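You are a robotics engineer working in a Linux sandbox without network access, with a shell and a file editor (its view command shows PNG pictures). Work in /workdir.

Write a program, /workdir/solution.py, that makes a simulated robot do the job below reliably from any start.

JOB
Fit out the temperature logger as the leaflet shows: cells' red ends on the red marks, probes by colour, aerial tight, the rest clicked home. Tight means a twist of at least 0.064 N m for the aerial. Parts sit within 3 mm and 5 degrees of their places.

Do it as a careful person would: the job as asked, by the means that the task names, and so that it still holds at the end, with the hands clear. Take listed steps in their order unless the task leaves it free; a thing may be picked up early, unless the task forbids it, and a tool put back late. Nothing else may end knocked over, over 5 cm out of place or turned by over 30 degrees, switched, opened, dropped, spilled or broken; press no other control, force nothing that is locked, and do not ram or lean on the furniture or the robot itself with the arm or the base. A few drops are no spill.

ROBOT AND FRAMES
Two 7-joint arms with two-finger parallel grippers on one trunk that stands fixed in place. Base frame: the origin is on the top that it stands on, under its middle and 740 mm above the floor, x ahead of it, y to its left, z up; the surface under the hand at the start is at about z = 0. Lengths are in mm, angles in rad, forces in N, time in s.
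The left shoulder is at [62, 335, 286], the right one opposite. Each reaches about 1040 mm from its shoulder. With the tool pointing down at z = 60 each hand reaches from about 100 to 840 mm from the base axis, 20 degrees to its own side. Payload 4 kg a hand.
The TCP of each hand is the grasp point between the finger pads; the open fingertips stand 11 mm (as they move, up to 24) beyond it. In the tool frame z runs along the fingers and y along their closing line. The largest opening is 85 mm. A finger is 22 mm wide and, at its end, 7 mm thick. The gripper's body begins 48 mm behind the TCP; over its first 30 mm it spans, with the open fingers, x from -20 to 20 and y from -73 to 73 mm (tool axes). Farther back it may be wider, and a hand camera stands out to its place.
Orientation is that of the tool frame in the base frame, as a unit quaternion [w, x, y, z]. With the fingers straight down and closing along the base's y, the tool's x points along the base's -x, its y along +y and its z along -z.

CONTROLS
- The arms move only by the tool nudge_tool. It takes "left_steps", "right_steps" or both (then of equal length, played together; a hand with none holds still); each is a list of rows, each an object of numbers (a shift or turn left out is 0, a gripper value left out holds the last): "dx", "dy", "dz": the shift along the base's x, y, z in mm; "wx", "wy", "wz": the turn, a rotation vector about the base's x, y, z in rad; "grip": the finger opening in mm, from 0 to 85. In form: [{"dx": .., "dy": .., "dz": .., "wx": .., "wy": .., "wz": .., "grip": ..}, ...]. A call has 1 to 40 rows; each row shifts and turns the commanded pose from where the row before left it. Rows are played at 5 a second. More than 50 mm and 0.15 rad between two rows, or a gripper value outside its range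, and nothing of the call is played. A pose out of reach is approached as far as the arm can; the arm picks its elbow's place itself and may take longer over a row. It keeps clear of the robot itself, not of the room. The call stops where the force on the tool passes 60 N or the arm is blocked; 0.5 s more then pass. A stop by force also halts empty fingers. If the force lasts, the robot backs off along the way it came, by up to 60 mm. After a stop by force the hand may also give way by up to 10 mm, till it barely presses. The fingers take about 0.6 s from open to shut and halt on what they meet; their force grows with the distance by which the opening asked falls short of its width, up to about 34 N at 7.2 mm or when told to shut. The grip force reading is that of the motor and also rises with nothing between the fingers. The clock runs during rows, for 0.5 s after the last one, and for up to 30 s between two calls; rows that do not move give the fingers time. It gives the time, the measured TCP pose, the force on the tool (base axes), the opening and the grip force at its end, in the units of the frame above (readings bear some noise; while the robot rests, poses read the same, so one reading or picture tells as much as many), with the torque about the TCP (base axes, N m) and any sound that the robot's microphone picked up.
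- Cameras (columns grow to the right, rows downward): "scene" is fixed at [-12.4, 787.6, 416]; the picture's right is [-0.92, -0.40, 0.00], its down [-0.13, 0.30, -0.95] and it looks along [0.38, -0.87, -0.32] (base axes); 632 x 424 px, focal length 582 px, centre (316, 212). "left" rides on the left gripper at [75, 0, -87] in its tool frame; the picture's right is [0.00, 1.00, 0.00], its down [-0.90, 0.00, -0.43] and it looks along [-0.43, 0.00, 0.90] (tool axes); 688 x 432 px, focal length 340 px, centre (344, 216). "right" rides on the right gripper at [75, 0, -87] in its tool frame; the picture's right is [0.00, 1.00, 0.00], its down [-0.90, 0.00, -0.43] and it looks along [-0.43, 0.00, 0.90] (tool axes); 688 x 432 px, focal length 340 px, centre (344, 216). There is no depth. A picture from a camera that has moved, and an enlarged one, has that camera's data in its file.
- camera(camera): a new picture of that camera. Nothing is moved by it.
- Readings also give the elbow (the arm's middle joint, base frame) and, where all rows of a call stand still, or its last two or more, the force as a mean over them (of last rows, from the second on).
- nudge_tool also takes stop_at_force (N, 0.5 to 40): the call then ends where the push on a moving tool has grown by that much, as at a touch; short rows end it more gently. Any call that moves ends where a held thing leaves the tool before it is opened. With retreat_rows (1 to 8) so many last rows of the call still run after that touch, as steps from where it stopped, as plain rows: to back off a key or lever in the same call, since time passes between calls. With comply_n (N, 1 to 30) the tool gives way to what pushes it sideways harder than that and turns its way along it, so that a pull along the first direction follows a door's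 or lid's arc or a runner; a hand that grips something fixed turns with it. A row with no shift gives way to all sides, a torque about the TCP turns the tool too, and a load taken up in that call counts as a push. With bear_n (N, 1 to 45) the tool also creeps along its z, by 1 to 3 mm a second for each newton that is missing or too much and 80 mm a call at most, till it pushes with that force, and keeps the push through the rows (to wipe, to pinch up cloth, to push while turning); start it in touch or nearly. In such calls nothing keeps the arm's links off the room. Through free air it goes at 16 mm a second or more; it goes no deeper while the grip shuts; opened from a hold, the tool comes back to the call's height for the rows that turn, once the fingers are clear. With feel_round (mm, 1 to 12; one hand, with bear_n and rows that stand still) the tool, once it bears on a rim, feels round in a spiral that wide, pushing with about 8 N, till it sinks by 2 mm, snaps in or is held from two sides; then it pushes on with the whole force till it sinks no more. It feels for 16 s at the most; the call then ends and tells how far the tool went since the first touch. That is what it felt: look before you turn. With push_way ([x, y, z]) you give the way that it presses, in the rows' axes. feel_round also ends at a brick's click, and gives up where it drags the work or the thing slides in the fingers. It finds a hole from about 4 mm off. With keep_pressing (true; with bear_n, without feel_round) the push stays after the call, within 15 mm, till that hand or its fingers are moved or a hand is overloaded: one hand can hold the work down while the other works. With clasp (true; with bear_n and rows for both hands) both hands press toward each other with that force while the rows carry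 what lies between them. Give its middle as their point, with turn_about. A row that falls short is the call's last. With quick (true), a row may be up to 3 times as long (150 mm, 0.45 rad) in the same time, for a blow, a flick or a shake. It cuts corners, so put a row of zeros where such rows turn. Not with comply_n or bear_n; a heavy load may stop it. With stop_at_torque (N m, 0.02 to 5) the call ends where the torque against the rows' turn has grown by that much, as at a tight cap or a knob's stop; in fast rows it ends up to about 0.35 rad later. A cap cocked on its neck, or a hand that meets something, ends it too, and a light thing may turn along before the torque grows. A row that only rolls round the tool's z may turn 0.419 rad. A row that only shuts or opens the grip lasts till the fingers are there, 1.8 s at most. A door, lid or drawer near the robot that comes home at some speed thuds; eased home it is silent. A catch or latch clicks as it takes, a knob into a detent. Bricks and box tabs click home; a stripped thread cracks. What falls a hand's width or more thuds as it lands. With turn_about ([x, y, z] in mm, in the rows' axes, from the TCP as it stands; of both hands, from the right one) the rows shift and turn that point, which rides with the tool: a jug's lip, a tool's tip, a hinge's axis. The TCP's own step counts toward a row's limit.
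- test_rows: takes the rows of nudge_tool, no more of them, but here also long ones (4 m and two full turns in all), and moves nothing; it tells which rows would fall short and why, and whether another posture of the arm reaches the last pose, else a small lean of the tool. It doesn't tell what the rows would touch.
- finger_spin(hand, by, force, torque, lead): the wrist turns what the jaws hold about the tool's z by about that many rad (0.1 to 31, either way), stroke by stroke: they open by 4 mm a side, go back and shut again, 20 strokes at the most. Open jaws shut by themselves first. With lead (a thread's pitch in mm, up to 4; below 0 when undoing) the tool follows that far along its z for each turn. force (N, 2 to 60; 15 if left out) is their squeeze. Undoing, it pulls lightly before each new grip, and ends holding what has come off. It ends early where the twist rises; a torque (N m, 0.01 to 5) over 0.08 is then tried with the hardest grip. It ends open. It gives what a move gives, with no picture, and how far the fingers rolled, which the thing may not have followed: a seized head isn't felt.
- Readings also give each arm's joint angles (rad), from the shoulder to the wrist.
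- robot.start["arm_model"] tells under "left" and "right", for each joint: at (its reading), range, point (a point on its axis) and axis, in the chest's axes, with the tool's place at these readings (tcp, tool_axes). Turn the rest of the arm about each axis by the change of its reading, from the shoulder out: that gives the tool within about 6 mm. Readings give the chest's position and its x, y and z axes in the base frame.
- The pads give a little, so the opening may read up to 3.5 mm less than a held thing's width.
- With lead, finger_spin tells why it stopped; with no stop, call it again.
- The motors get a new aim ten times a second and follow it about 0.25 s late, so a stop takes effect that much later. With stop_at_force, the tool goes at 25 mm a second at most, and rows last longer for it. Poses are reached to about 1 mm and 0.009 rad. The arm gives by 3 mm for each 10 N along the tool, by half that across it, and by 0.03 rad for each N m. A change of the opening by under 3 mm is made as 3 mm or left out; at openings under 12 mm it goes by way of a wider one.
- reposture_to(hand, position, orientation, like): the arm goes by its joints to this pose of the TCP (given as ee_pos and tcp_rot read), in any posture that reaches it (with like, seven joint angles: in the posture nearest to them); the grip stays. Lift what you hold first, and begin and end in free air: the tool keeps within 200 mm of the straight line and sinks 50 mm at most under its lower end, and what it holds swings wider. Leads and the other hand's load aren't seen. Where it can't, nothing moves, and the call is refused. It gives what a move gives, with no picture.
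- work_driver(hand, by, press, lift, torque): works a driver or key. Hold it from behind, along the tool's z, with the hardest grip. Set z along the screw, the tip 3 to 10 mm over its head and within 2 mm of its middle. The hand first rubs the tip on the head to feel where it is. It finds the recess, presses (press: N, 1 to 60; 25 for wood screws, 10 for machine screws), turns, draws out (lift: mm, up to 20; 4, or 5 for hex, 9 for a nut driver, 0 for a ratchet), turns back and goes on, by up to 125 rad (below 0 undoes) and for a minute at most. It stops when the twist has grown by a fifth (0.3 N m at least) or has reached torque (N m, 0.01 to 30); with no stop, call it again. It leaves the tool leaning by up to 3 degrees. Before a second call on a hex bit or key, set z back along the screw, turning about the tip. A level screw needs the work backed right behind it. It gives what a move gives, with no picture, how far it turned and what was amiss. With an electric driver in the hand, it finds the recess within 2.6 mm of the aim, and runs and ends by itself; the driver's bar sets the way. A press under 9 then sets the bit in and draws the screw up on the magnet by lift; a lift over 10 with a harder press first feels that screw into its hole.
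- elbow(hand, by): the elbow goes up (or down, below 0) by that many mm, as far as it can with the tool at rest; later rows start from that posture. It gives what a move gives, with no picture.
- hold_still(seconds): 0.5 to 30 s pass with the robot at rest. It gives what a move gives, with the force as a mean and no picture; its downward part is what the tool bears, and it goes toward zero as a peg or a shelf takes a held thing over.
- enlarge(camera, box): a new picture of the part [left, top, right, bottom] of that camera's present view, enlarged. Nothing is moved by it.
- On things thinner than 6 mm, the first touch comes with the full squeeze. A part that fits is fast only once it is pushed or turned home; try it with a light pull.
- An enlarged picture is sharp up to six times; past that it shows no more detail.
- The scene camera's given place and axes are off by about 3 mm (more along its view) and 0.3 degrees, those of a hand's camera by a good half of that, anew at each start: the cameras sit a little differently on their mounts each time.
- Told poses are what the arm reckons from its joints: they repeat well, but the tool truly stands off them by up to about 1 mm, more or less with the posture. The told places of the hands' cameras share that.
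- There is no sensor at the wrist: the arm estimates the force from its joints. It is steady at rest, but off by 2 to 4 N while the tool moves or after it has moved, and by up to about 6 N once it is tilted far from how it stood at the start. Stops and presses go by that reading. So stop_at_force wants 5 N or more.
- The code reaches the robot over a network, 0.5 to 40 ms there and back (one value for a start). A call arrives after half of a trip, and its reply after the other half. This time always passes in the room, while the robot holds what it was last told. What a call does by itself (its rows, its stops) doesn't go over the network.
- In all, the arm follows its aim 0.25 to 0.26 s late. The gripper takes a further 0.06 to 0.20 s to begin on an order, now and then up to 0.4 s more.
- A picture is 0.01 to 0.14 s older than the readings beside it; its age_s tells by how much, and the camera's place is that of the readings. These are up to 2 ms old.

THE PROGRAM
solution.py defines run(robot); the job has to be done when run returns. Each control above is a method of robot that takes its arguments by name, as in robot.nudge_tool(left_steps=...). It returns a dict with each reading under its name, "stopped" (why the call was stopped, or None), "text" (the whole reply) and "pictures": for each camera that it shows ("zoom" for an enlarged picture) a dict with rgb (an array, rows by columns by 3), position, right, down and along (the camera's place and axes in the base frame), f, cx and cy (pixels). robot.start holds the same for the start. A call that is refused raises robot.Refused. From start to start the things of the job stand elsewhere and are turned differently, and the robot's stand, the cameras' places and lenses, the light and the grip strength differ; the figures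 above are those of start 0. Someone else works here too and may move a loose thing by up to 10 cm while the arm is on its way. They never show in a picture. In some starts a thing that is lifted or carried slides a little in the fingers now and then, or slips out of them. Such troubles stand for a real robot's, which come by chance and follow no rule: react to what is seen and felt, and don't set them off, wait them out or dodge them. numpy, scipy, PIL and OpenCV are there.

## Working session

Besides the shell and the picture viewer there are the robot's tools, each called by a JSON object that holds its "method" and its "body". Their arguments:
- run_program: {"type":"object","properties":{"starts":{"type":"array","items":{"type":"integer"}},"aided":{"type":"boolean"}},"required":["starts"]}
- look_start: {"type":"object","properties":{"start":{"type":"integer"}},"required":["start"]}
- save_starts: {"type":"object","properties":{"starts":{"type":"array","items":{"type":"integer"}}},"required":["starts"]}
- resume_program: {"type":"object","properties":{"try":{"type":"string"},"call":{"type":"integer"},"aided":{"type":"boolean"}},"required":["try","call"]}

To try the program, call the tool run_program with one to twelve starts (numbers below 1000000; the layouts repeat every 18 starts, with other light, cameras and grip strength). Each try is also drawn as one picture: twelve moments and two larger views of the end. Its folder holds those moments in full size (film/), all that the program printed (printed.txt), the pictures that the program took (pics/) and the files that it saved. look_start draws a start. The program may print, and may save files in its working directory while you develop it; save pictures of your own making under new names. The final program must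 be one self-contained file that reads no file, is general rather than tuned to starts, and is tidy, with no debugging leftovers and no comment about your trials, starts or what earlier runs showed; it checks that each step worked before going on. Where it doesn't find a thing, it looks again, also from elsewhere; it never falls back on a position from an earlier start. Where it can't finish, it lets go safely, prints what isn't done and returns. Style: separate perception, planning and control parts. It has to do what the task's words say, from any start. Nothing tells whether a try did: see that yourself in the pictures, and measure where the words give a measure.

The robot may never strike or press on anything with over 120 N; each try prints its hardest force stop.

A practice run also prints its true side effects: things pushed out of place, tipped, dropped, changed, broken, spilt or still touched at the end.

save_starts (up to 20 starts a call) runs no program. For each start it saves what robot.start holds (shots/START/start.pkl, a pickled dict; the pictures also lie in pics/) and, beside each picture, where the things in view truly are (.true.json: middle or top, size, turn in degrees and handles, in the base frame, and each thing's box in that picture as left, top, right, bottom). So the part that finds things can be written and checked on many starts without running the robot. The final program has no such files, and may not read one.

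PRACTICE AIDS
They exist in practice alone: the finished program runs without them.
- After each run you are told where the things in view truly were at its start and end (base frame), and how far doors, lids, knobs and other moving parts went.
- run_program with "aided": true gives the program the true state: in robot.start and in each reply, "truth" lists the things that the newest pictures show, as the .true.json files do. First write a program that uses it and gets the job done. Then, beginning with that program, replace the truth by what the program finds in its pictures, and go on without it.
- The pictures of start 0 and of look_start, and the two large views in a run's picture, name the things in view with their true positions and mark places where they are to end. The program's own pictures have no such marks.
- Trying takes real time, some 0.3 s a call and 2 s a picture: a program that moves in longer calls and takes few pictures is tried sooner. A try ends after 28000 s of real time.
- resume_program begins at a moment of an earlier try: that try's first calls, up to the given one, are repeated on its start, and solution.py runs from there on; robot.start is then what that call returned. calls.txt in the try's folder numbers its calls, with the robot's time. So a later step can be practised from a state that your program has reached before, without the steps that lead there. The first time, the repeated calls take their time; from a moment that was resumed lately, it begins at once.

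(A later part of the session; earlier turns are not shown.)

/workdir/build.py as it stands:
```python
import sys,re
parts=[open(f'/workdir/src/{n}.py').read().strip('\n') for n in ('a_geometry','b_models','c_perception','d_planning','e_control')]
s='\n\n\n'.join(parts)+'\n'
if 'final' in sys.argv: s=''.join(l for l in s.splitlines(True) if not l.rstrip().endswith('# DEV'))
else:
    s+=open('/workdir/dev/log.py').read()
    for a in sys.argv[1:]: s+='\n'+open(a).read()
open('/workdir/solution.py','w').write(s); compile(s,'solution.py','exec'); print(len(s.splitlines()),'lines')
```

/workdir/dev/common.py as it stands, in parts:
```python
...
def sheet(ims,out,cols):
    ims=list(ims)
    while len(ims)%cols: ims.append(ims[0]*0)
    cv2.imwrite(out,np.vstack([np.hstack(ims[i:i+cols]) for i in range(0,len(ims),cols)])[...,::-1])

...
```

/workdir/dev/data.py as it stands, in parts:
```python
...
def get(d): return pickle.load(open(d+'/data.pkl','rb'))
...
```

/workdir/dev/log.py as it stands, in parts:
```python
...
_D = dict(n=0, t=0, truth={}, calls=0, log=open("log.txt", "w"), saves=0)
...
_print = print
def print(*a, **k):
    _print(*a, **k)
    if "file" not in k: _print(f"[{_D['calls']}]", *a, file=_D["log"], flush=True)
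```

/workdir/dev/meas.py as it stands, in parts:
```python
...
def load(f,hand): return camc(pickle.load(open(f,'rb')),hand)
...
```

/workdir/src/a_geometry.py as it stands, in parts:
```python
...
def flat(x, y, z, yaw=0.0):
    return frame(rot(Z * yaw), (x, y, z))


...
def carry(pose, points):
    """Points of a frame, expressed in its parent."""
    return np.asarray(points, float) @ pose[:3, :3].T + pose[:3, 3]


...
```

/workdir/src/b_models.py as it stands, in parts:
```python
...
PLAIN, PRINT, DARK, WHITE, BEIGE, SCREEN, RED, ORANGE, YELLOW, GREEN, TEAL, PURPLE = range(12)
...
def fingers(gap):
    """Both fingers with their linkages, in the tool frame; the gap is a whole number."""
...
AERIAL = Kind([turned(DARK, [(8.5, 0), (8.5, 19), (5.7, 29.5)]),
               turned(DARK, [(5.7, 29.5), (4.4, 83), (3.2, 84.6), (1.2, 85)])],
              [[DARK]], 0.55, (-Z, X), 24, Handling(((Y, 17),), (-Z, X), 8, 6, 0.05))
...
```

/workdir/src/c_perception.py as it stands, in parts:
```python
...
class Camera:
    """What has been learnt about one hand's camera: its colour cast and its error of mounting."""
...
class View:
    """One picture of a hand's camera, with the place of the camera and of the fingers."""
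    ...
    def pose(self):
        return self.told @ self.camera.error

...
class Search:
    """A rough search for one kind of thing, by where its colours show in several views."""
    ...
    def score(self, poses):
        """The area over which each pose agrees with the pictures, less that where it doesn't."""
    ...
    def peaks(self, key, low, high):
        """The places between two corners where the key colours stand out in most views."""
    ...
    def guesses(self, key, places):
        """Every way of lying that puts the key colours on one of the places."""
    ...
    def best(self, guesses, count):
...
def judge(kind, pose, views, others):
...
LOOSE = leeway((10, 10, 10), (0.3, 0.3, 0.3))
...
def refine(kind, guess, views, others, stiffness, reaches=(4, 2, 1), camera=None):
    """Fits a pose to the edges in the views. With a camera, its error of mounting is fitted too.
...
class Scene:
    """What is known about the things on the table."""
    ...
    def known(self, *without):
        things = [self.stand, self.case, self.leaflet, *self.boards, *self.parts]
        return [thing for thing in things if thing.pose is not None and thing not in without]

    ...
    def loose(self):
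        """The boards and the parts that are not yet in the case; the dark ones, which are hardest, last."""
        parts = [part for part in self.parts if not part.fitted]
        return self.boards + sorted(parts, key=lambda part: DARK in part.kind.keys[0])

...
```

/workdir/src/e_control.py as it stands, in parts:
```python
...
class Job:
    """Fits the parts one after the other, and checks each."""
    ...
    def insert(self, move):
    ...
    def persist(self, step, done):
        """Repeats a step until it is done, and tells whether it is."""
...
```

```bash
cd /workdir && cat >> dev/log.py <<'EOF'
_trace = open("trace.txt", "w"); _events = open("events.pkl", "wb")
_heard = heard
def heard(name, arguments, reply):
    _heard(name, arguments, reply)
    side = next((s for s in ("left", "right") if f"{s}_steps" in arguments), arguments.get("hand") or arguments.get("camera"))
    rows = arguments.get(f"{side}_steps", [])
    tot = np.array([[r.get(k, 0) for k in ("dx", "dy", "dz")] for r in rows]).sum(0) if rows else ""
    grip = [r["grip"] for r in rows if "grip" in r]
    opts = {k: v for k, v in arguments.items() if not k.endswith("_steps") and k not in ("hand", "camera", "like", "orientation")}
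    g = lambda k: reply.get(f"{side}_{k}")
    _print(_D["calls"], f"{_D['t']:.1f}", name, side, len(rows) or "", tot, grip or "", opts or "", *(() if name in ("test_rows", "camera", "enlarge") else ("->", g("ee_pos"), "F", g("contact_force"), "T", g("wrist_torque"), "gap", g("finger_gap"), reply.get("heard") or "", str(reply.get("stopped") or "")[:90])), file=_trace, flush=True)
_view_init = View.__init__
def _vi(self, *a):
    _view_init(self, *a); self.call = _D["calls"]; self.gap = a[3]
View.__init__ = _vi
def _dump(what, scene, thing, views, **k):
    things = [scene.case, scene.leaflet, *scene.boards, *scene.parts]
    pickle.dump(dict(what=what, n=_D["saves"] + 1, name=thing.name, k=k, truth=dict(_D["truth"]),
        things={t.name: (t.pose, t.fast, t.fitted) for t in things},
        views=[dict(call=v.call, told=v.told, focal=v.focal, centre=v.centre, tool=v.fingers.pose, gap=v.gap, cast=v.camera.cast, error=v.camera.error) for v in views]), _events); _events.flush()
def _wrap(name):
    old = getattr(Scene, name)
    def new(self, thing, views, *a, **k):
        _dump(name, self, thing, views, a=a, kw=k); return old(self, thing, views, *a, **k)
    setattr(Scene, name, new)
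for _n in ("find", "track", "regauge"):
    if hasattr(Scene, _n): _wrap(_n)
EOF
cat > dev/stock.py <<'EOF'
def run(robot):
    job = Job(robot)
    job.persist(job.take_stock, lambda: job.scene.boards[0].pose is not None)
    print([t.name for t in job.scene.loose() if t.pose is None])
EOF
cat > dev/ev.py <<'EOF'
import sys,glob,pickle,os,re
sys.path.insert(0,'/workdir/dev')
exec(open('/workdir/dev/common.py').read())
def events(d):
    out=[]
    with open(d+'/events.pkl','rb') as f:
        while True:
            try: out.append(pickle.load(f))
            except Exception: return out
@functools.lru_cache(maxsize=16)
def _rgb(d,call):
    fs=glob.glob(f'{d}/pics/{call:03d}_*.png'); assert len(fs)==1,(d,call,fs)
    return cv2.imread(fs[0])[...,::-1].copy()
def restore(d,e):
    sc=Scene(); by={t.name:t for t in [sc.case,sc.leaflet,*sc.boards,*sc.parts]}
    for n,(p,a,b) in e['things'].items(): by[n].pose,by[n].fast,by[n].fitted=p,a,b
    V=[]
    for m in e['views']:
        c=Camera(); c.cast,c.error=m['cast'],m['error']; T=m['told']
        V.append(View(dict(rgb=_rgb(d,m['call']),f=m['focal'],cx=m['centre'][0]+.5,cy=m['centre'][1]+.5,right=T[:3,0],down=T[:3,1],along=T[:3,2],position=T[:3,3]),c,m['tool'],m['gap']))
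    return sc,by,V
NAMES={"first cell": "lithium cell", "second cell": "lithium cell", "cover": "battery cover", "display": "display module", "case": "logger case", "leaflet": "logger leaflet"}
def err(e,thing,pose):
    c=e['truth'].get(NAMES.get(thing.name,thing.name))
    if not c or pose is None: return np.full(3,999.)
    m=carry(pose,thing.kind.centre) if thing.kind.level is None else pose[:3,3]
    t=min(c,key=lambda t:np.linalg.norm(m-t['centre'])); return m-t['centre']
def dirs(pat):
    want=[a for a in sys.argv[1:] if a.isdigit()]
    return [d for d in sorted(glob.glob(f'/workdir/runs/{pat}_start*'),key=lambda d:int(d.split('start')[-1])) if not want or str(int(d.split('start')[-1])%18+18) in want]
EOF
python build.py dev/stock.py
```

```text
1929 lines
```

{"method": "run_program", "body": {"starts": [36,37,38,39,40,41,42,43,44], "aided": true}}

```text
start 36: the program ran to its end; ended at 113 s after 79 calls; force stops 0; side effects: none; picture: runs/014_start36/film.png
truly, at the start (base frame, mm): logger case middle [352.0, 6.0, 29.0], turned -100.0 degrees; lithium cell middle [343.0, 308.0, 23.0], turned -3.0 degrees; lithium cell middle [263.0, 113.0, 13.0], turned 163.0 degrees; battery cover middle [440.0, 303.0, 28.0], turned -118.0 degrees; display module middle [260.0, -161.0, 12.0], turned 24.0 degrees; memory stick middle [369.0, -217.0, 16.0], turned 150.0 degrees; aerial middle [351.0, -304.0, 53.0], turned -96.0 degrees; red probe middle [411.0, -240.0, 55.0], turned -96.0 degrees; yellow probe middle [404.0, -316.0, 55.0], turned -96.0 degrees; green probe middle [415.0, -203.0, 55.0], turned -96.0 degrees; purple probe middle [407.0, -278.0, 55.0], turned -96.0 degrees; logger leaflet middle [587.0, -47.0, 133.0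], turned -94.0 degrees; probe board middle [352.0, -254.0, 13.0], turned -96.0 degrees; battery board middle [376.0, 272.0, 7.0], turned -93.0 degrees
truly, at the end (base frame, mm): logger case middle [352.0, 6.0, 29.0], turned -100.0 degrees; lithium cell middle [343.0, 308.0, 23.0], turned -3.0 degrees; lithium cell middle [263.0, 113.0, 13.0], turned 163.0 degrees; battery cover middle [440.0, 303.0, 28.0], turned -118.0 degrees; display module middle [260.0, -161.0, 12.0], turned 24.0 degrees; memory stick middle [369.0, -217.0, 16.0], turned 150.0 degrees; aerial middle [351.0, -304.0, 53.0], turned -96.0 degrees; red probe middle [411.0, -240.0, 55.0], turned -96.0 degrees; yellow probe middle [404.0, -316.0, 55.0], turned -96.0 degrees; green probe middle [415.0, -203.0, 55.0], turned -96.0 degrees; purple probe middle [407.0, -278.0, 55.0], turned -96.0 degrees; logger leaflet middle [587.0, -47.0, 133.0], turned -94.0 degrees; probe board middle [352.0, -254.0, 13.0], turned -96.0 degrees
['display']

start 37: the program ran to its end; ended at 110 s after 78 calls; force stops 0; side effects: none; picture: runs/014_start37/film.png
truly, at the start (base frame, mm): logger case middle [172.0, 111.0, 29.0], turned 69.0 degrees; lithium cell middle [233.0, 525.0, 13.0], turned -180.0 degrees; lithium cell middle [316.0, 365.0, 23.0], turned 4.0 degrees; battery cover middle [337.0, 423.0, 27.0], turned 143.0 degrees; display module middle [235.0, -100.0, 22.0], turned -54.0 degrees; memory stick middle [333.0, -251.0, 6.0], turned -113.0 degrees; aerial middle [233.0, -191.0, 53.0], turned -90.0 degrees; red probe middle [287.0, -122.0, 55.0], turned -90.0 degrees; yellow probe middle [287.0, -198.0, 55.0], turned -90.0 degrees; green probe middle [287.0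, -84.0, 55.0], turned -90.0 degrees; purple probe middle [287.0, -160.0, 55.0], turned -90.0 degrees; logger leaflet middle [510.0, 15.0, 133.0], turned -92.0 degrees; battery board middle [278.0, 354.0, 7.0], turned -81.0 degrees; probe board middle [229.0, -141.0, 13.0], turned -90.0 degrees
truly, at the end (base frame, mm): logger case middle [172.0, 111.0, 29.0], turned 69.0 degrees; lithium cell middle [233.0, 525.0, 13.0], turned -180.0 degrees; lithium cell middle [316.0, 365.0, 23.0], turned 4.0 degrees; battery cover middle [337.0, 423.0, 27.0], turned 143.0 degrees; display module middle [235.0, -100.0, 22.0], turned -54.0 degrees; aerial middle [233.0, -191.0, 53.0], turned -90.0 degrees; red probe middle [287.0, -122.0, 55.0], turned -90.0 degrees; yellow probe middle [287.0, -198.0, 55.0], turned -90.0 degrees; green probe middle [287.0, -84.0, 55.0], turned -90.0 degrees; purple probe middle [287.0, -160.0, 55.0], turned -90.0 degrees; logger leaflet middle [510.0, 15.0, 133.0], turned -92.0 degrees; probe board middle [229.0, -141.0, 13.0], turned -90.0 degrees; battery board middle [278.0, 354.0, 7.0], turned -81.0 degrees
['aerial']

start 38: the program ran to its end; ended at 117 s after 81 calls; force stops 0; side effects: none; picture: runs/014_start38/film.png
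truly, at the start (base frame, mm): logger case middle [213.0, 102.0, 29.0], turned -156.0 degrees; lithium cell middle [237.0, 416.0, 23.0], turned 136.0 degrees; lithium cell middle [196.0, 283.0, 23.0], turned -85.0 degrees; battery cover middle [329.0, 416.0, 26.0], turned 75.0 degrees; memory stick middle [350.0, -185.0, 6.0], turned -24.0 degrees; aerial middle [241.0, -197.0, 53.0], turned -98.0 degrees; red probe middle [304.0, -136.0, 55.0], turned -98.0 degrees; yellow probe middle [293.0, -211.0, 55.0], turned -98.0 degrees; green probe middle [309.0, -98.0, 55.0], turned -98.0 degrees; purple probe middle [298.0, -173.0, 55.0], turned -98.0 degrees; logger leaflet middle [494.0, 194.0, 133.0], turned -94.0 degrees; probe board middle [244.0, -147.0, 13.0], turned -98.0 degrees; battery board middle [262.0, 342.0, 7.0], turned -79.0 degrees
truly, at the end (base frame, mm): logger case middle [213.0, 102.0, 29.0], turned -156.0 degrees; lithium cell middle [237.0, 416.0, 23.0], turned 136.0 degrees; lithium cell middle [196.0, 283.0, 23.0], turned -85.0 degrees; battery cover middle [329.0, 416.0, 26.0], turned 75.0 degrees; display module middle [183.0, -73.0, 22.0], turned 81.0 degrees; memory stick middle [350.0, -185.0, 6.0], turned -24.0 degrees; aerial middle [241.0, -197.0, 53.0], turned -98.0 degrees; red probe middle [304.0, -136.0, 55.0], turned -98.0 degrees; yellow probe middle [293.0, -211.0, 55.0], turned -98.0 degrees; green probe middle [309.0, -98.0, 55.0], turned -98.0 degrees; purple probe middle [298.0, -173.0, 55.0], turned -98.0 degrees; probe board middle [244.0, -147.0, 13.0], turned -98.0 degrees; battery board middle [262.0, 342.0, 7.0], turned -79.0 degrees
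['aerial']

start 39: the program ran to its end; ended at 103 s after 70 calls; force stops 0; side effects: none; picture: runs/014_start39/film.png
truly, at the start (base frame, mm): logger case middle [278.0, 12.0, 29.0], turned 100.0 degrees; lithium cell middle [341.0, 291.0, 23.0], turned -12.0 degrees; lithium cell middle [317.0, 195.0, 23.0], turned 0.0 degrees; battery cover middle [413.0, 241.0, 26.0], turned -102.0 degrees; display module middle [278.0, -184.0, 17.0], turned 16.0 degrees; memory stick middle [438.0, -170.0, 13.0], turned 80.0 degrees; aerial middle [373.0, -311.0, 53.0], turned -78.0 degrees; red probe middle [411.0, -232.0, 55.0], turned -78.0 degrees; yellow probe middle [427.0, -306.0, 55.0], turned -78.0 degrees; green probe middle [403.0, -195.0, 55.0], turned -78.0 degrees; purple probe middle [419.0, -269.0, 55.0], turned -78.0 degrees; probe board middle [359.0, -263.0, 13.0], turned -78.0 degrees; logger leaflet middle [606.0, -29.0, 133.0], turned -97.0 degrees; battery board middle [368.0, 250.0, 7.0], turned -102.0 degrees
truly, at the end (base frame, mm): logger case middle [278.0, 12.0, 29.0], turned 100.0 degrees; lithium cell middle [341.0, 291.0, 23.0], turned -12.0 degrees; lithium cell middle [317.0, 195.0, 23.0], turned 0.0 degrees; battery cover middle [413.0, 241.0, 26.0], turned -102.0 degrees; display module middle [278.0, -184.0, 17.0], turned 16.0 degrees; memory stick middle [438.0, -170.0, 13.0], turned 80.0 degrees; aerial middle [373.0, -311.0, 53.0], turned -78.0 degrees; red probe middle [411.0, -232.0, 55.0], turned -78.0 degrees; yellow probe middle [427.0, -306.0, 55.0], turned -78.0 degrees; green probe middle [403.0, -195.0, 55.0], turned -78.0 degrees; purple probe middle [419.0, -269.0, 55.0], turned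 -78.0 degrees; probe board middle [359.0, -263.0, 13.0], turned -78.0 degrees; logger leaflet middle [606.0, -29.0, 133.0], turned -97.0 degrees
['battery board', 'aerial']

start 40: the program ran to its end; ended at 111 s after 80 calls; force stops 0; side effects: none; picture: runs/014_start40/film.png
truly, at the start (base frame, mm): logger case middle [307.0, -5.0, 29.0], turned -151.0 degrees; lithium cell middle [334.0, 390.0, 13.0], turned -5.0 degrees; lithium cell middle [334.0, 296.0, 23.0], turned -11.0 degrees; battery cover middle [418.0, 302.0, 28.0], turned 90.0 degrees; display module middle [354.0, -155.0, 17.0], turned 175.0 degrees; memory stick middle [280.0, -164.0, 6.0], turned -33.0 degrees; aerial middle [367.0, -322.0, 53.0], turned -95.0 degrees; red probe middle [426.0, -258.0, 55.0], turned -95.0 degrees; yellow probe middle [420.0, -333.0, 55.0], turned -95.0 degrees; green probe middle [430.0, -220.0, 55.0], turned -95.0 degrees; purple probe middle [423.0, -296.0, 55.0], turned -95.0 degrees; logger leaflet middle [595.0, 3.0, 133.0], turned -85.0 degrees; probe board middle [367.0, -272.0, 13.0], turned -95.0 degrees
truly, at the end (base frame, mm): logger case middle [307.0, -5.0, 29.0], turned -151.0 degrees; lithium cell middle [334.0, 390.0, 13.0], turned -5.0 degrees; lithium cell middle [334.0, 296.0, 23.0], turned -11.0 degrees; battery cover middle [418.0, 302.0, 28.0], turned 90.0 degrees; display module middle [354.0, -155.0, 17.0], turned 175.0 degrees; memory stick middle [280.0, -164.0, 6.0], turned -33.0 degrees; aerial middle [367.0, -322.0, 53.0], turned -95.0 degrees; red probe middle [426.0, -258.0, 55.0], turned -95.0 degrees; yellow probe middle [420.0, -333.0, 55.0], turned -95.0 degrees; green probe middle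 [430.0, -220.0, 55.0], turned -95.0 degrees; purple probe middle [423.0, -296.0, 55.0], turned -95.0 degrees; probe board middle [367.0, -272.0, 13.0], turned -95.0 degrees; logger leaflet middle [595.0, 3.0, 133.0], turned -85.0 degrees; battery board middle [360.0, 288.0, 7.0], turned -93.0 degrees
[]

start 41: the program ran to its end; ended at 100 s after 79 calls; force stops 0; side effects: none; picture: runs/014_start41/film.png
truly, at the start (base frame, mm): logger case middle [302.0, 64.0, 29.0], turned 96.0 degrees; lithium cell middle [269.0, 347.0, 23.0], turned 21.0 degrees; lithium cell middle [312.0, 244.0, 23.0], turned 159.0 degrees; battery cover middle [367.0, 317.0, 28.0], turned 94.0 degrees; display module middle [225.0, -187.0, 22.0], turned -84.0 degrees; memory stick middle [316.0, -219.0, 16.0], turned 57.0 degrees; aerial middle [303.0, -262.0, 53.0], turned -87.0 degrees; red probe middle [353.0, -190.0, 55.0], turned -87.0 degrees; yellow probe middle [358.0, -266.0, 55.0], turned -87.0 degrees; green probe middle [351.0, -152.0, 55.0], turned -87.0 degrees; purple probe middle [356.0, -228.0, 55.0], turned -87.0 degrees; logger leaflet middle [524.0, -25.0, 133.0], turned -87.0 degrees; probe board middle [297.0, -212.0, 13.0], turned -87.0 degrees
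truly, at the end (base frame, mm): logger case middle [302.0, 64.0, 29.0], turned 96.0 degrees; lithium cell middle [269.0, 347.0, 23.0], turned 21.0 degrees; lithium cell middle [312.0, 244.0, 23.0], turned 159.0 degrees; battery cover middle [367.0, 317.0, 28.0], turned 94.0 degrees; display module middle [225.0, -187.0, 22.0], turned -84.0 degrees; memory stick middle [316.0, -219.0, 16.0], turned 57.0 degrees; aerial middle [303.0, -262.0, 53.0], turned -87.0 degrees; red probe middle [353.0, -190.0, 55.0], turned -87.0 degrees; yellow probe middle [358.0, -266.0, 55.0], turned -87.0 degrees; green probe middle [351.0, -152.0, 55.0], turned -87.0 degrees; purple probe middle [356.0, -228.0, 55.0], turned -87.0 degrees; probe board middle [297.0, -212.0, 13.0], turned -87.0 degrees; logger leaflet middle [524.0, -25.0, 133.0], turned -87.0 degrees; battery board middle [314.0, 327.0, 7.0], turned -69.0 degrees
['aerial']

start 42: the program ran to its end; ended at 116 s after 79 calls; force stops 0; side effects: none; picture: runs/014_start42/film.png
truly, at the start (base frame, mm): logger case middle [366.0, 88.0, 29.0], turned -72.0 degrees; lithium cell middle [323.0, 399.0, 23.0], turned -2.0 degrees; lithium cell middle [281.0, 319.0, 23.0], turned -65.0 degrees; battery cover middle [456.0, 417.0, 21.0], turned 124.0 degrees; display module middle [355.0, -109.0, 22.0], turned -114.0 degrees; memory stick middle [259.0, -106.0, 6.0], turned 159.0 degrees; aerial middle [349.0, -208.0, 53.0], turned -98.0 degrees; red probe middle [413.0, -147.0, 55.0], turned -98.0 degrees; yellow probe middle [402.0, -223.0, 55.0], turned -98.0 degrees; green probe middle [418.0, -110.0, 55.0], turned -98.0 degrees; purple probe middle [407.0, -185.0, 55.0], turned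 -98.0 degrees; logger leaflet middle [586.0, 80.0, 133.0], turned -90.0 degrees; probe board middle [353.0, -158.0, 13.0], turned -98.0 degrees; battery board middle [357.0, 362.0, 7.0], turned -92.0 degrees
truly, at the end (base frame, mm): logger case middle [366.0, 88.0, 29.0], turned -72.0 degrees; lithium cell middle [323.0, 399.0, 23.0], turned -2.0 degrees; lithium cell middle [281.0, 319.0, 23.0], turned -65.0 degrees; battery cover middle [456.0, 417.0, 21.0], turned 124.0 degrees; display module middle [355.0, -109.0, 22.0], turned -114.0 degrees; memory stick middle [259.0, -106.0, 6.0], turned 159.0 degrees; aerial middle [349.0, -208.0, 53.0], turned -98.0 degrees; red probe middle [413.0, -147.0, 55.0], turned -98.0 degrees; yellow probe middle [402.0, -223.0, 55.0], turned -98.0 degrees; green probe middle [418.0, -110.0, 55.0], turned -98.0 degrees; purple probe middle [407.0, -185.0, 55.0], turned -98.0 degrees; probe board middle [353.0, -158.0, 13.0], turned -98.0 degrees; logger leaflet middle [586.0, 80.0, 133.0], turned -90.0 degrees; battery board middle [357.0, 362.0, 7.0], turned -92.0 degrees
[]

start 43: the program ran to its end; ended at 89 s after 67 calls; force stops 0; side effects: none; picture: runs/014_start43/film.png
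truly, at the start (base frame, mm): logger case middle [336.0, -35.0, 29.0], turned 58.0 degrees; lithium cell middle [342.0, 395.0, 13.0], turned -177.0 degrees; lithium cell middle [302.0, 180.0, 23.0], turned -90.0 degrees; battery cover middle [454.0, 272.0, 21.0], turned -75.0 degrees; display module middle [362.0, -310.0, 22.0], turned -110.0 degrees; memory stick middle [348.0, -229.0, 13.0], turned -155.0 degrees; aerial middle [365.0, -376.0, 53.0], turned -87.0 degrees; red probe middle [415.0, -304.0, 55.0], turned -87.0 degrees; yellow probe middle [419.0, -380.0, 55.0], turned -87.0 degrees; green probe middle [413.0, -266.0, 55.0], turned -87.0 degrees; purple probe middle [417.0, -342.0, 55.0], turned -87.0 degrees; logger leaflet middle [588.0, -46.0, 133.0], turned -89.0 degrees; probe board middle [358.0, -326.0, 13.0], turned -87.0 degrees; battery board middle [364.0, 203.0, 7.0], turned -89.0 degrees
truly, at the end (base frame, mm): logger case middle [336.0, -35.0, 29.0], turned 58.0 degrees; lithium cell middle [342.0, 395.0, 13.0], turned -177.0 degrees; lithium cell middle [302.0, 180.0, 23.0], turned -90.0 degrees; battery cover middle [454.0, 272.0, 21.0], turned -75.0 degrees; display module middle [362.0, -310.0, 22.0], turned -110.0 degrees; memory stick middle [348.0, -229.0, 13.0], turned -155.0 degrees; aerial middle [365.0, -376.0, 53.0], turned -87.0 degrees; red probe middle [415.0, -304.0, 55.0], turned -87.0 degrees; yellow probe middle [419.0, -380.0, 55.0], turned -87.0 degrees; green probe middle [413.0, -266.0, 55.0], turned -87.0 degrees; purple probe middle [417.0, -342.0, 55.0], turned -87.0 degrees; battery board middle [364.0, 203.0, 7.0], turned -89.0 degrees; probe board middle [358.0, -326.0, 13.0], turned -87.0 degrees
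[]

start 44: the program ran to its end; ended at 119 s after 81 calls; force stops 0; side effects: none; picture: runs/014_start44/film.png
truly, at the start (base frame, mm): logger case middle [338.0, 96.0, 29.0], turned -158.0 degrees; lithium cell middle [367.0, 357.0, 23.0], turned 69.0 degrees; lithium cell middle [261.0, 256.0, 13.0], turned 131.0 degrees; battery cover middle [452.0, 297.0, 23.0], turned 89.0 degrees; display module middle [278.0, -134.0, 22.0], turned -149.0 degrees; memory stick middle [395.0, -263.0, 6.0], turned 59.0 degrees; aerial middle [362.0, -205.0, 53.0], turned -90.0 degrees; red probe middle [416.0, -136.0, 55.0], turned -90.0 degrees; yellow probe middle [416.0, -212.0, 55.0], turned -90.0 degrees; green probe middle [416.0, -98.0, 55.0], turned -90.0 degrees; purple probe middle [416.0, -174.0, 55.0], turned -90.0 degrees; logger leaflet middle [613.0, 68.0, 133.0], turned -96.0 degrees; probe board middle [358.0, -155.0, 13.0], turned -90.0 degrees; battery board middle [370.0, 350.0, 7.0], turned -92.0 degrees
truly, at the end (base frame, mm): logger case middle [338.0, 96.0, 29.0], turned -158.0 degrees; lithium cell middle [367.0, 357.0, 23.0], turned 69.0 degrees; lithium cell middle [261.0, 256.0, 13.0], turned 131.0 degrees; battery cover middle [452.0, 297.0, 23.0], turned 89.0 degrees; display module middle [278.0, -134.0, 22.0], turned -149.0 degrees; memory stick middle [395.0, -263.0, 6.0], turned 59.0 degrees; aerial middle [362.0, -205.0, 53.0], turned -90.0 degrees; red probe middle [416.0, -136.0, 55.0], turned -90.0 degrees; yellow probe middle [416.0, -212.0, 55.0], turned -90.0 degrees; green probe middle [416.0, -98.0, 55.0], turned -90.0 degrees; purple probe middle [416.0, -174.0, 55.0], turned -90.0 degrees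; probe board middle [358.0, -155.0, 13.0], turned -90.0 degrees; logger leaflet middle [613.0, 68.0, 133.0], turned -96.0 degrees; battery board middle [370.0, 350.0, 7.0], turned -92.0 degrees
[]
```

{"method": "run_program", "body": {"starts": [45,46,47,48,49,50,51,52,53], "aided": true}}

```text
start 45: the program ran to its end; ended at 115 s after 80 calls; force stops 0; side effects: none; picture: runs/015_start45/film.png
truly, at the start (base frame, mm): logger case middle [299.0, 5.0, 29.0], turned 162.0 degrees; lithium cell middle [317.0, 276.0, 23.0], turned -5.0 degrees; lithium cell middle [267.0, 214.0, 23.0], turned -67.0 degrees; battery cover middle [392.0, 280.0, 26.0], turned -108.0 degrees; memory stick middle [452.0, -241.0, 6.0], turned -4.0 degrees; aerial middle [361.0, -319.0, 53.0], turned -89.0 degrees; red probe middle [413.0, -249.0, 55.0], turned -89.0 degrees; yellow probe middle [415.0, -325.0, 55.0], turned -89.0 degrees; green probe middle [412.0, -211.0, 55.0], turned -89.0 degrees; purple probe middle [414.0, -287.0, 55.0], turned -89.0 degrees; logger leaflet middle [587.0, 116.0, 133.0], turned -81.0 degrees; probe board middle [356.0, -269.0, 13.0], turned -89.0 degrees
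truly, at the end (base frame, mm): logger case middle [299.0, 5.0, 29.0], turned 162.0 degrees; lithium cell middle [317.0, 276.0, 23.0], turned -5.0 degrees; lithium cell middle [267.0, 214.0, 23.0], turned -67.0 degrees; battery cover middle [392.0, 280.0, 26.0], turned -108.0 degrees; display module middle [255.0, -238.0, 17.0], turned -90.0 degrees; memory stick middle [452.0, -241.0, 6.0], turned -4.0 degrees; aerial middle [361.0, -319.0, 53.0], turned -89.0 degrees; red probe middle [413.0, -249.0, 55.0], turned -89.0 degrees; yellow probe middle [415.0, -325.0, 55.0], turned -89.0 degrees; green probe middle [412.0, -211.0, 55.0], turned -89.0 degrees; purple probe middle [414.0, -287.0, 55.0], turned -89.0 degrees; probe board middle [356.0, -269.0, 13.0], turned -89.0 degrees; logger leaflet middle [587.0, 116.0, 133.0], turned -81.0 degrees
[]

start 46: the program ran to its end; ended at 110 s after 81 calls; force stops 0; side effects: none; picture: runs/015_start46/film.png
truly, at the start (base frame, mm): logger case middle [301.0, 89.0, 29.0], turned -79.0 degrees; lithium cell middle [392.0, 478.0, 13.0], turned -20.0 degrees; lithium cell middle [342.0, 271.0, 23.0], turned 12.0 degrees; battery cover middle [425.0, 382.0, 28.0], turned -103.0 degrees; display module middle [321.0, -151.0, 22.0], turned 146.0 degrees; memory stick middle [457.0, -183.0, 6.0], turned 11.0 degrees; aerial middle [364.0, -198.0, 53.0], turned -88.0 degrees; red probe middle [416.0, -127.0, 55.0], turned -88.0 degrees; yellow probe middle [418.0, -203.0, 55.0], turned -88.0 degrees; green probe middle [414.0, -89.0, 55.0], turned -88.0 degrees; purple probe middle [417.0, -165.0, 55.0], turned -88.0 degrees; logger leaflet middle [582.0, 164.0, 133.0], turned -87.0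 degrees; probe board middle [358.0, -148.0, 13.0], turned -88.0 degrees; battery board middle [365.0, 350.0, 7.0], turned -89.0 degrees
truly, at the end (base frame, mm): logger case middle [301.0, 89.0, 29.0], turned -79.0 degrees; lithium cell middle [392.0, 478.0, 13.0], turned -20.0 degrees; lithium cell middle [342.0, 271.0, 23.0], turned 12.0 degrees; battery cover middle [425.0, 382.0, 28.0], turned -103.0 degrees; display module middle [321.0, -151.0, 22.0], turned 146.0 degrees; memory stick middle [457.0, -183.0, 6.0], turned 11.0 degrees; aerial middle [364.0, -198.0, 53.0], turned -88.0 degrees; red probe middle [416.0, -127.0, 55.0], turned -88.0 degrees; yellow probe middle [418.0, -203.0, 55.0], turned -88.0 degrees; green probe middle [414.0, -89.0, 55.0], turned -88.0 degrees; purple probe middle [417.0, -165.0, 55.0], turned -88.0 degrees; probe board middle [358.0, -148.0, 13.0], turned -88.0 degrees; logger leaflet middle [582.0, 164.0, 133.0], turned -87.0 degrees; battery board middle [365.0, 350.0, 7.0], turned -89.0 degrees
['aerial']

start 47: the program ran to its end; ended at 109 s after 78 calls; force stops 0; side effects: none; picture: runs/015_start47/film.png
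truly, at the start (base frame, mm): logger case middle [322.0, 122.0, 29.0], turned 141.0 degrees; lithium cell middle [336.0, 421.0, 23.0], turned 15.0 degrees; lithium cell middle [335.0, 312.0, 23.0], turned 179.0 degrees; battery cover middle [446.0, 367.0, 26.0], turned 166.0 degrees; display module middle [351.0, -102.0, 22.0], turned -70.0 degrees; memory stick middle [389.0, -55.0, 9.0], turned 13.0 degrees; aerial middle [351.0, -214.0, 53.0], turned -89.0 degrees; red probe middle [404.0, -144.0, 55.0], turned -89.0 degrees; yellow probe middle [406.0, -220.0, 55.0], turned -89.0 degrees; green probe middle [403.0, -106.0, 55.0], turned -89.0 degrees; purple probe middle [405.0, -182.0, 55.0], turned -89.0 degrees; logger leaflet middle [607.0, 67.0, 133.0], turned -94.0 degrees; probe board middle [347.0, -164.0, 13.0], turned -89.0 degrees; battery board middle [370.0, 346.0, 7.0], turned -91.0 degrees
truly, at the end (base frame, mm): logger case middle [322.0, 122.0, 29.0], turned 141.0 degrees; lithium cell middle [336.0, 421.0, 23.0], turned 15.0 degrees; lithium cell middle [335.0, 312.0, 23.0], turned 179.0 degrees; battery cover middle [446.0, 367.0, 26.0], turned 166.0 degrees; display module middle [351.0, -102.0, 22.0], turned -70.0 degrees; memory stick middle [389.0, -55.0, 9.0], turned 13.0 degrees; aerial middle [351.0, -214.0, 53.0], turned -89.0 degrees; red probe middle [404.0, -144.0, 55.0], turned -89.0 degrees; yellow probe middle [406.0, -220.0, 55.0], turned -89.0 degrees; green probe middle [403.0, -106.0, 55.0], turned -89.0 degrees; purple probe middle [405.0, -182.0, 55.0], turned -89.0 degrees; probe board middle [347.0, -164.0, 13.0], turned -89.0 degrees; logger leaflet middle [607.0, 67.0, 133.0], turned -94.0 degrees; battery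 board middle [370.0, 346.0, 7.0], turned -91.0 degrees
[]

start 48: the program ran to its end; ended at 115 s after 81 calls; force stops 0; side effects: none; picture: runs/015_start48/film.png
truly, at the start (base frame, mm): logger case middle [304.0, 76.0, 29.0], turned -72.0 degrees; lithium cell middle [282.0, 422.0, 23.0], turned 131.0 degrees; lithium cell middle [277.0, 359.0, 23.0], turned -2.0 degrees; battery cover middle [370.0, 395.0, 26.0], turned -72.0 degrees; display module middle [318.0, -100.0, 22.0], turned 77.0 degrees; memory stick middle [268.0, -274.0, 6.0], turned 114.0 degrees; aerial middle [312.0, -205.0, 53.0], turned -90.0 degrees; red probe middle [366.0, -136.0, 55.0], turned -90.0 degrees; yellow probe middle [366.0, -212.0, 55.0], turned -90.0 degrees; green probe middle [366.0, -98.0, 55.0], turned -90.0 degrees; purple probe middle [366.0, -174.0, 55.0], turned -90.0 degrees; logger leaflet middle [538.0, 114.0, 133.0], turned -89.0 degrees; probe board middle [308.0, -155.0, 13.0], turned -90.0 degrees; battery board middle [318.0, 349.0, 7.0], turned -89.0 degrees
truly, at the end (base frame, mm): logger case middle [304.0, 76.0, 29.0], turned -72.0 degrees; lithium cell middle [282.0, 422.0, 23.0], turned 131.0 degrees; lithium cell middle [277.0, 359.0, 23.0], turned -2.0 degrees; battery cover middle [370.0, 395.0, 26.0], turned -72.0 degrees; display module middle [318.0, -100.0, 22.0], turned 77.0 degrees; memory stick middle [268.0, -274.0, 6.0], turned 114.0 degrees; aerial middle [312.0, -205.0, 53.0], turned -90.0 degrees; red probe middle [366.0, -136.0, 55.0], turned -90.0 degrees; yellow probe middle [366.0, -212.0, 55.0], turned -90.0 degrees; green probe middle [366.0, -98.0, 55.0], turned -90.0 degrees; purple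 probe middle [366.0, -174.0, 55.0], turned -90.0 degrees; probe board middle [308.0, -155.0, 13.0], turned -90.0 degrees; battery board middle [318.0, 349.0, 7.0], turned -89.0 degrees
[]

start 49: the program ran to its end; ended at 91 s after 69 calls; force stops 0; side effects: none; picture: runs/015_start49/film.png
truly, at the start (base frame, mm): logger case middle [191.0, -31.0, 29.0], turned 17.0 degrees; lithium cell middle [231.0, 441.0, 13.0], turned -166.0 degrees; battery cover middle [322.0, 232.0, 26.0], turned -95.0 degrees; display module middle [274.0, -197.0, 22.0], turned -99.0 degrees; memory stick middle [151.0, -220.0, 6.0], turned -4.0 degrees; aerial middle [284.0, -296.0, 53.0], turned -84.0 degrees; red probe middle [331.0, -222.0, 55.0], turned -84.0 degrees; yellow probe middle [339.0, -298.0, 55.0], turned -84.0 degrees; green probe middle [327.0, -184.0, 55.0], turned -84.0 degrees; purple probe middle [335.0, -260.0, 55.0], turned -84.0 degrees; logger leaflet middle [522.0, 86.0, 133.0], turned -87.0 degrees; probe board middle [275.0, -247.0, 13.0], turned -84.0 degrees
truly, at the end (base frame, mm): logger case middle [191.0, -31.0, 29.0], turned 17.0 degrees; lithium cell middle [231.0, 441.0, 13.0], turned -166.0 degrees; lithium cell middle [251.0, 168.0, 23.0], turned -174.0 degrees; battery cover middle [322.0, 232.0, 26.0], turned -95.0 degrees; display module middle [274.0, -197.0, 22.0], turned -99.0 degrees; memory stick middle [151.0, -220.0, 6.0], turned -4.0 degrees; aerial middle [284.0, -296.0, 53.0], turned -84.0 degrees; red probe middle [331.0, -222.0, 55.0], turned -84.0 degrees; yellow probe middle [339.0, -298.0, 55.0], turned -84.0 degrees; green probe middle [327.0, -184.0, 55.0], turned -84.0 degrees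; purple probe middle [335.0, -260.0, 55.0], turned -84.0 degrees; probe board middle [275.0, -247.0, 13.0], turned -84.0 degrees; logger leaflet middle [522.0, 86.0, 133.0], turned -87.0 degrees; battery board middle [278.0, 236.0, 7.0], turned -95.0 degrees
['battery board', 'aerial']

start 50: the program ran to its end; ended at 107 s after 80 calls; force stops 0; side effects: none; picture: runs/015_start50/film.png
truly, at the start (base frame, mm): logger case middle [289.0, -28.0, 29.0], turned -136.0 degrees; lithium cell middle [255.0, 124.0, 13.0], turned 149.0 degrees; battery cover middle [401.0, 225.0, 22.0], turned -95.0 degrees; memory stick middle [407.0, -321.0, 10.0], turned -87.0 degrees; aerial middle [309.0, -312.0, 53.0], turned -85.0 degrees; red probe middle [357.0, -238.0, 55.0], turned -85.0 degrees; yellow probe middle [363.0, -314.0, 55.0], turned -85.0 degrees; green probe middle [354.0, -201.0, 55.0], turned -85.0 degrees; purple probe middle [360.0, -276.0, 55.0], turned -85.0 degrees; logger leaflet middle [565.0, 0.0, 133.0], turned -95.0 degrees; probe board middle [301.0, -262.0, 13.0], turned -85.0 degrees
truly, at the end (base frame, mm): logger case middle [289.0, -28.0, 29.0], turned -136.0 degrees; lithium cell middle [277.0, 285.0, 23.0], turned -2.0 degrees; lithium cell middle [255.0, 124.0, 13.0], turned 149.0 degrees; battery cover middle [401.0, 225.0, 22.0], turned -95.0 degrees; display module middle [222.0, -238.0, 22.0], turned 128.0 degrees; memory stick middle [407.0, -321.0, 10.0], turned -87.0 degrees; aerial middle [309.0, -312.0, 53.0], turned -85.0 degrees; red probe middle [357.0, -238.0, 55.0], turned -85.0 degrees; yellow probe middle [363.0, -314.0, 55.0], turned -85.0 degrees; green probe middle [354.0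, -201.0, 55.0], turned -85.0 degrees; purple probe middle [360.0, -276.0, 55.0], turned -85.0 degrees; probe board middle [301.0, -262.0, 13.0], turned -85.0 degrees; logger leaflet middle [565.0, 0.0, 133.0], turned -95.0 degrees
[]

start 51: the program ran to its end; ended at 110 s after 78 calls; force stops 0; side effects: none; picture: runs/015_start51/film.png
truly, at the start (base frame, mm): logger case middle [249.0, 23.0, 29.0], turned 150.0 degrees; lithium cell middle [278.0, 340.0, 23.0], turned 0.0 degrees; lithium cell middle [249.0, 241.0, 23.0], turned 160.0 degrees; battery cover middle [335.0, 244.0, 28.0], turned -113.0 degrees; display module middle [299.0, -204.0, 22.0], turned -125.0 degrees; memory stick middle [283.0, -295.0, 16.0], turned -78.0 degrees; aerial middle [325.0, -262.0, 53.0], turned -78.0 degrees; red probe middle [364.0, -184.0, 55.0], turned -78.0 degrees; yellow probe middle [380.0, -258.0, 55.0], turned -78.0 degrees; green probe middle [357.0, -146.0, 55.0], turned -78.0 degrees; purple probe middle [372.0, -221.0, 55.0], turned -78.0 degrees; logger leaflet middle [537.0, 151.0, 133.0], turned -86.0 degrees; probe board middle [311.0, -214.0, 13.0], turned -78.0 degrees
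truly, at the end (base frame, mm): logger case middle [249.0, 23.0, 29.0], turned 150.0 degrees; lithium cell middle [278.0, 340.0, 23.0], turned 0.0 degrees; lithium cell middle [249.0, 241.0, 23.0], turned 160.0 degrees; battery cover middle [335.0, 244.0, 28.0], turned -113.0 degrees; display module middle [299.0, -204.0, 22.0], turned -125.0 degrees; memory stick middle [283.0, -295.0, 16.0], turned -78.0 degrees; aerial middle [325.0, -262.0, 53.0], turned -78.0 degrees; red probe middle [364.0, -184.0, 55.0], turned -78.0 degrees; yellow probe middle [380.0, -258.0, 55.0], turned -78.0 degrees; green probe middle [357.0, -146.0, 55.0], turned -78.0 degrees; purple probe middle [372.0, -221.0, 55.0], turned -78.0 degrees; probe board middle [311.0, -214.0, 13.0], turned -78.0 degrees; battery board middle [313.0, 305.0, 7.0], turned -90.0 degrees
['aerial']

start 52: the program ran to its end; ended at 108 s after 80 calls; force stops 0; side effects: none; picture: runs/015_start52/film.png
truly, at the start (base frame, mm): logger case middle [284.0, 68.0, 29.0], turned -78.0 degrees; lithium cell middle [298.0, 401.0, 23.0], turned -7.0 degrees; lithium cell middle [339.0, 291.0, 23.0], turned 83.0 degrees; battery cover middle [366.0, 409.0, 28.0], turned -92.0 degrees; display module middle [333.0, -109.0, 22.0], turned 94.0 degrees; memory stick middle [275.0, -210.0, 35.0], turned -95.0 degrees; aerial middle [327.0, -214.0, 53.0], turned -95.0 degrees; red probe middle [387.0, -150.0, 55.0], turned -95.0 degrees; yellow probe middle [380.0, -226.0, 55.0], turned -95.0 degrees; green probe middle [390.0, -113.0, 55.0], turned -95.0 degrees; purple probe middle [383.0, -188.0, 55.0], turned -95.0 degrees; logger leaflet middle [552.0, 41.0, 133.0], turned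 -85.0 degrees; probe board middle [327.0, -164.0, 13.0], turned -95.0 degrees; battery board middle [328.0, 362.0, 7.0], turned -97.0 degrees
truly, at the end (base frame, mm): logger case middle [284.0, 68.0, 29.0], turned -78.0 degrees; lithium cell middle [298.0, 401.0, 23.0], turned -7.0 degrees; lithium cell middle [339.0, 291.0, 23.0], turned 83.0 degrees; battery cover middle [366.0, 409.0, 28.0], turned -92.0 degrees; display module middle [333.0, -109.0, 22.0], turned 94.0 degrees; memory stick middle [275.0, -210.0, 35.0], turned -95.0 degrees; aerial middle [327.0, -214.0, 53.0], turned -95.0 degrees; red probe middle [387.0, -150.0, 55.0], turned -95.0 degrees; yellow probe middle [380.0, -226.0, 55.0], turned -95.0 degrees; green probe middle [390.0, -113.0, 55.0], turned -95.0 degrees; purple probe middle [383.0, -188.0, 55.0], turned -95.0 degrees; logger leaflet middle [552.0, 41.0, 133.0], turned -85.0 degrees; probe board middle [327.0, -164.0, 13.0], turned -95.0 degrees; battery board middle [328.0, 362.0, 7.0], turned -97.0 degrees
['aerial']

start 53: the program ran to its end; ended at 116 s after 79 calls; force stops 0; side effects: none; picture: runs/015_start53/film.png
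truly, at the start (base frame, mm): logger case middle [271.0, 109.0, 29.0], turned 22.0 degrees; lithium cell middle [344.0, 391.0, 23.0], turned -2.0 degrees; lithium cell middle [378.0, 237.0, 13.0], turned -128.0 degrees; battery cover middle [447.0, 422.0, 27.0], turned 122.0 degrees; display module middle [254.0, -124.0, 12.0], turned 51.0 degrees; memory stick middle [354.0, -188.0, 16.0], turned 107.0 degrees; aerial middle [381.0, -221.0, 53.0], turned -84.0 degrees; red probe middle [428.0, -147.0, 55.0], turned -84.0 degrees; yellow probe middle [436.0, -223.0, 55.0], turned -84.0 degrees; green probe middle [425.0, -110.0, 55.0], turned -84.0 degrees; purple probe middle [432.0, -185.0, 55.0], turned -84.0 degrees; logger leaflet middle [620.0, 95.0, 133.0], turned -91.0 degrees; probe board middle [372.0, -172.0, 13.0], turned -84.0 degrees; battery board middle [378.0, 355.0, 7.0], turned -92.0 degrees
truly, at the end (base frame, mm): logger case middle [271.0, 109.0, 29.0], turned 22.0 degrees; lithium cell middle [344.0, 391.0, 23.0], turned -2.0 degrees; lithium cell middle [378.0, 237.0, 13.0], turned -128.0 degrees; battery cover middle [447.0, 422.0, 27.0], turned 122.0 degrees; display module middle [254.0, -124.0, 12.0], turned 51.0 degrees; memory stick middle [354.0, -188.0, 16.0], turned 107.0 degrees; aerial middle [381.0, -221.0, 53.0], turned -84.0 degrees; red probe middle [428.0, -147.0, 55.0], turned -84.0 degrees; yellow probe middle [436.0, -223.0, 55.0], turned -84.0 degrees; green probe middle [425.0, -110.0, 55.0], turned -84.0 degrees; purple probe middle [432.0, -185.0, 55.0], turned -84.0 degrees; probe board middle [372.0, -172.0, 13.0], turned -84.0 degrees; logger leaflet middle [620.0, 95.0, 133.0], turned -91.0 degrees; battery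 board middle [378.0, 355.0, 7.0], turned -92.0 degrees
['display']
```

```bash
cd /workdir; cat > dev/bad.sh <<'EOF'
#!/bin/bash
# lists finds that were refused or wrong
for d in runs/$1_start*; do python3 - $d <<'PY'
import sys,re
d=sys.argv[1]
for l in open(d+'/log.txt'):
    if ' find ' in l or ' track ' in l or 'Setback' in l or 'calibrate' in l:
        m=re.search(r'ERR\[(.*?)\]',l); e=max(abs(float(x)) for x in m.group(1).split()) if m else 0
        if 'False' in l or e>7 or 'Setback' in l: print(d.split('start')[1],l.strip()[:130])
PY
done
EOF
chmod +x dev/bad.sh; dev/bad.sh '01[45]'
```

```text
36 [68 94s] find second cell [240.9 106.9  11.2] tilt79 0.44 True <3v> ERR[-22.1  -6.1  -1.8] #9
36 [79 113s] find display [ 261.4 -159.3   12.5] tilt29 0.34 False <3v> ERR[1.4 1.7 0.5] #17
36 [79 113s] find display [ 679.  -243.9   55.3] tilt168 0.23 False <6v> ERR[419.  -82.9  43.3] #19
37 [78 110s] find aerial [234.9  33.4   2.8] tilt90 0.34 False <3v> ERR[  1.9 224.4 -50.2] #18
37 [78 110s] find aerial [244.3  54.2   5.6] tilt92 0.42 False <6v> ERR[ 11.3 245.2 -47.4] #19
38 [70 100s] track battery board [262.1 344.8   3.6] tilt0 0.27 False <3v> ERR[0.1 2.8] #7
38 [70 100s] find battery board [264.  350.3   4.9] tilt0 0.25 False <3v> ERR[2.  8.3] #8
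38 [81 117s] find display [426.9 -20.7  43.7] tilt85 0.42 True <3v> ERR[243.9  52.3  21.7] #18
38 [81 117s] find aerial [223.5  24.    4. ] tilt92 0.42 False <3v> ERR[-17.5 221.  -49. ] #19
38 [81 117s] find aerial [ 330.9 -134.9    8.8] tilt89 0.35 False <6v> ERR[ 89.9  62.1 -44.2] #21
39 [59 83s] find battery board [310.7 262.6   5.4] tilt0 0.27 False <6v> ERR[-57.3  12.6] #6
39 [70 103s] find aerial [286.2 -94.1   8. ] tilt93 0.42 False <3v> ERR[-86.8 216.9 -45. ] #14
39 [70 103s] find battery board [310.7 262.6   5.4] tilt0 0.27 False <6v> ERR[-57.3  12.6] #15
39 [70 103s] find second cell [317.8 191.5  14.4] tilt87 0.45 True <6v> ERR[ 0.8 -3.5 -8.6] #17
39 [70 103s] find aerial [356.2  45.2  36.4] tilt86 0.49 False <6v> ERR[-16.8 356.2 -16.6] #19
40 [80 111s] find display [ 282.1 -112.5   17.7] tilt70 0.45 True <3v> ERR[-71.9  42.5   0.7] #17
40 [80 111s] find aerial [333.5 -79.3   7.4] tilt95 0.46 False <3v> ERR[-33.5 242.7 -45.6] #18
41 [79 100s] find aerial [296.1 -46.6   9.1] tilt88 0.31 False <3v> ERR[ -6.9 215.4 -43.9] #18
41 [79 100s] find aerial [390.5  95.9   2.4] tilt95 0.53 False <6v> ERR[ 87.5 357.9 -50.6] #19
42 [68 95s] find second cell [286.1 308.6  29.5] tilt31 0.26 False <3v> ERR[  5.1 -10.4   6.5] #9
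42 [79 116s] find aerial [367.9 -21.8   5.8] tilt93 0.39 False <3v> ERR[ 18.9 186.2 -47.2] #18
43 [58 77s] find probe board [362.3 208.1  11.7] tilt0 0.28 False <6v> ERR[  4.3 534.1] #5
44 [70 100s] find second cell [261.2 257.4   5.2] tilt92 0.55 True <3v> ERR[ 0.2  1.4 -7.8] #9
44 [81 119s] find aerial [307.9   3.6   6.4] tilt93 0.40 False <3v> ERR[-54.1 208.6 -46.6] #18
45 [80 115s] find memory stick [ 449.2 -252.4    8.7] tilt95 0.54 True <3v> ERR[ -2.8 -11.4   2.7] #12
45 [80 115s] find display [ 567.9 -108.2   45.3] tilt83 0.48 True <3v> ERR[312.9 129.8  28.3] #17
45 [80 115s] find aerial [409.9 -69.3  42.8] tilt20 0.34 False <3v> ERR[ 48.9 249.7 -10.2] #18
46 [81 110s] find display [366.5 -11.7  18.7] tilt68 0.50 True <3v> ERR[ 45.5 139.3  -3.3] #17
46 [81 110s] find aerial [289.1 -22.9   9.2] tilt96 0.31 False <3v> ERR[-74.9 175.1 -43.8] #18
46 [81 110s] find aerial [387.2 108.7   2.2] tilt91 0.48 False <6v> ERR[ 23.2 306.7 -50.8] #19
47 [78 109s] find aerial [389.2  24.5   4.1] tilt89 0.38 False <3v> ERR[ 38.2 238.5 -48.9] #18
48 [81 115s] find display [372.8 -17.4  17.7] tilt71 0.42 True <3v> ERR[54.8 82.6 -4.3] #17
49 [58 74s] find battery board [211.2 238.8   5.7] tilt0 0.27 False <6v> ERR[-66.8   2.8] #6
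49 [69 91s] find aerial [ 163.8 -121.9    9. ] tilt88 0.43 False <3v> ERR[-120.2  174.1  -44. ] #14
49 [69 91s] find battery board [211.2 238.8   5.7] tilt0 0.27 False <6v> ERR[-66.8   2.8] #15
49 [69 91s] find second cell [228.5 436.5   4.5] tilt86 0.55 True <6v> ERR[-2.5 -4.5 -8.5] #17
49 [69 91s] find aerial [311.2 -25.5   1.5] tilt91 0.47 False <6v> ERR[ 27.2 270.5 -51.5] #19
50 [80 107s] find aerial [389.2 -42.2   2.1] tilt87 0.43 False <3v> ERR[ 80.2 269.8 -50.9] #18
51 [78 110s] find aerial [352.3 -26.7  -2.3] tilt94 0.36 False <3v> ERR[ 27.3 235.3 -55.3] #18
51 [78 110s] find aerial [334.6 -54.1  34.2] tilt87 0.36 False <6v> ERR[  9.6 207.9 -18.8] #19
52 [80 108s] find display [272.4 -49.9  17.4] tilt75 0.41 True <3v> ERR[-60.6  59.1  -4.6] #17
52 [80 108s] find aerial [357.7 -23.9   4.3] tilt95 0.34 False <3v> ERR[ 30.7 190.1 -48.7] #18
52 [80 108s] find aerial [362.1  96.8  37.3] tilt89 0.49 False <6v> ERR[ 35.1 310.8 -15.7] #19
53 [79 116s] track second cell [386.8 238.2   8.6] tilt96 0.27 False <2v> ERR[ 8.8  1.2 -4.4] #12
53 [79 116s] find display [ 253.8 -122.9   11.8] tilt29 0.39 False <3v> ERR[-0.2  1.1 -0.2] #19
53 [79 116s] find aerial [243.4  12.5  11.2] tilt96 0.39 False <3v> ERR[-137.6  233.5  -41.8] #20
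53 [79 116s] find display [ 254.2 -123.2   11.9] tilt30 0.34 False <6v> ERR[ 0.2  0.8 -0.1] #21
```

```bash
cd /workdir && cat > dev/f1.py <<'EOF'
exec(open('/workdir/dev/ev.py').read())
# evidence maps for the first aerial search of a run
d=dirs('01[45]')[0]
for e in events(d):
    if e['what']=='find' and e['name']=='aerial':
        sc,by,V=restore(d,e); th=by['aerial']
        S=Search(AERIAL,V,sc.known(th))
        ims=[np.vstack([v.rgb,cv2.resize(np.dstack([(127+127*m[0])]*3).astype(np.uint8),(688,432))]) for v,m in zip(V,S.maps)]
        sheet(ims[:3],'view/a.jpg',3)
        t=e['truth']['aerial'][0]['centre']; P=flat(t[0],t[1],t[2]-42.5)
        print('true',S.score(P[None]),judge(AERIAL,refine(AERIAL,P,V,sc.known(th),LOOSE),V,sc.known(th)).support,t)
        c=e['k']['a'][0]; low,high=np.append(c[:2]-190,5),np.append(c[:2]+190,85)
        pk=S.peaks([DARK],low,high); print(np.array(pk))
        B=S.best(S.guesses([DARK],pk),5); print(S.score(B),[carry(b,AERIAL.centre) for b in B])
        break
EOF
python dev/f1.py 19
```

```text
Traceback (most recent call last):
  File "/workdir/dev/f1.py", line 6, in <module>
    sc,by,V=restore(d,e); th=by['aerial']
            ~~~~~~~^^^^^
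  File "<string>", line 20, in restore
  File "<string>", line 12, in _rgb
AssertionError: ('/workdir/runs/014_start37', 72, [])
```

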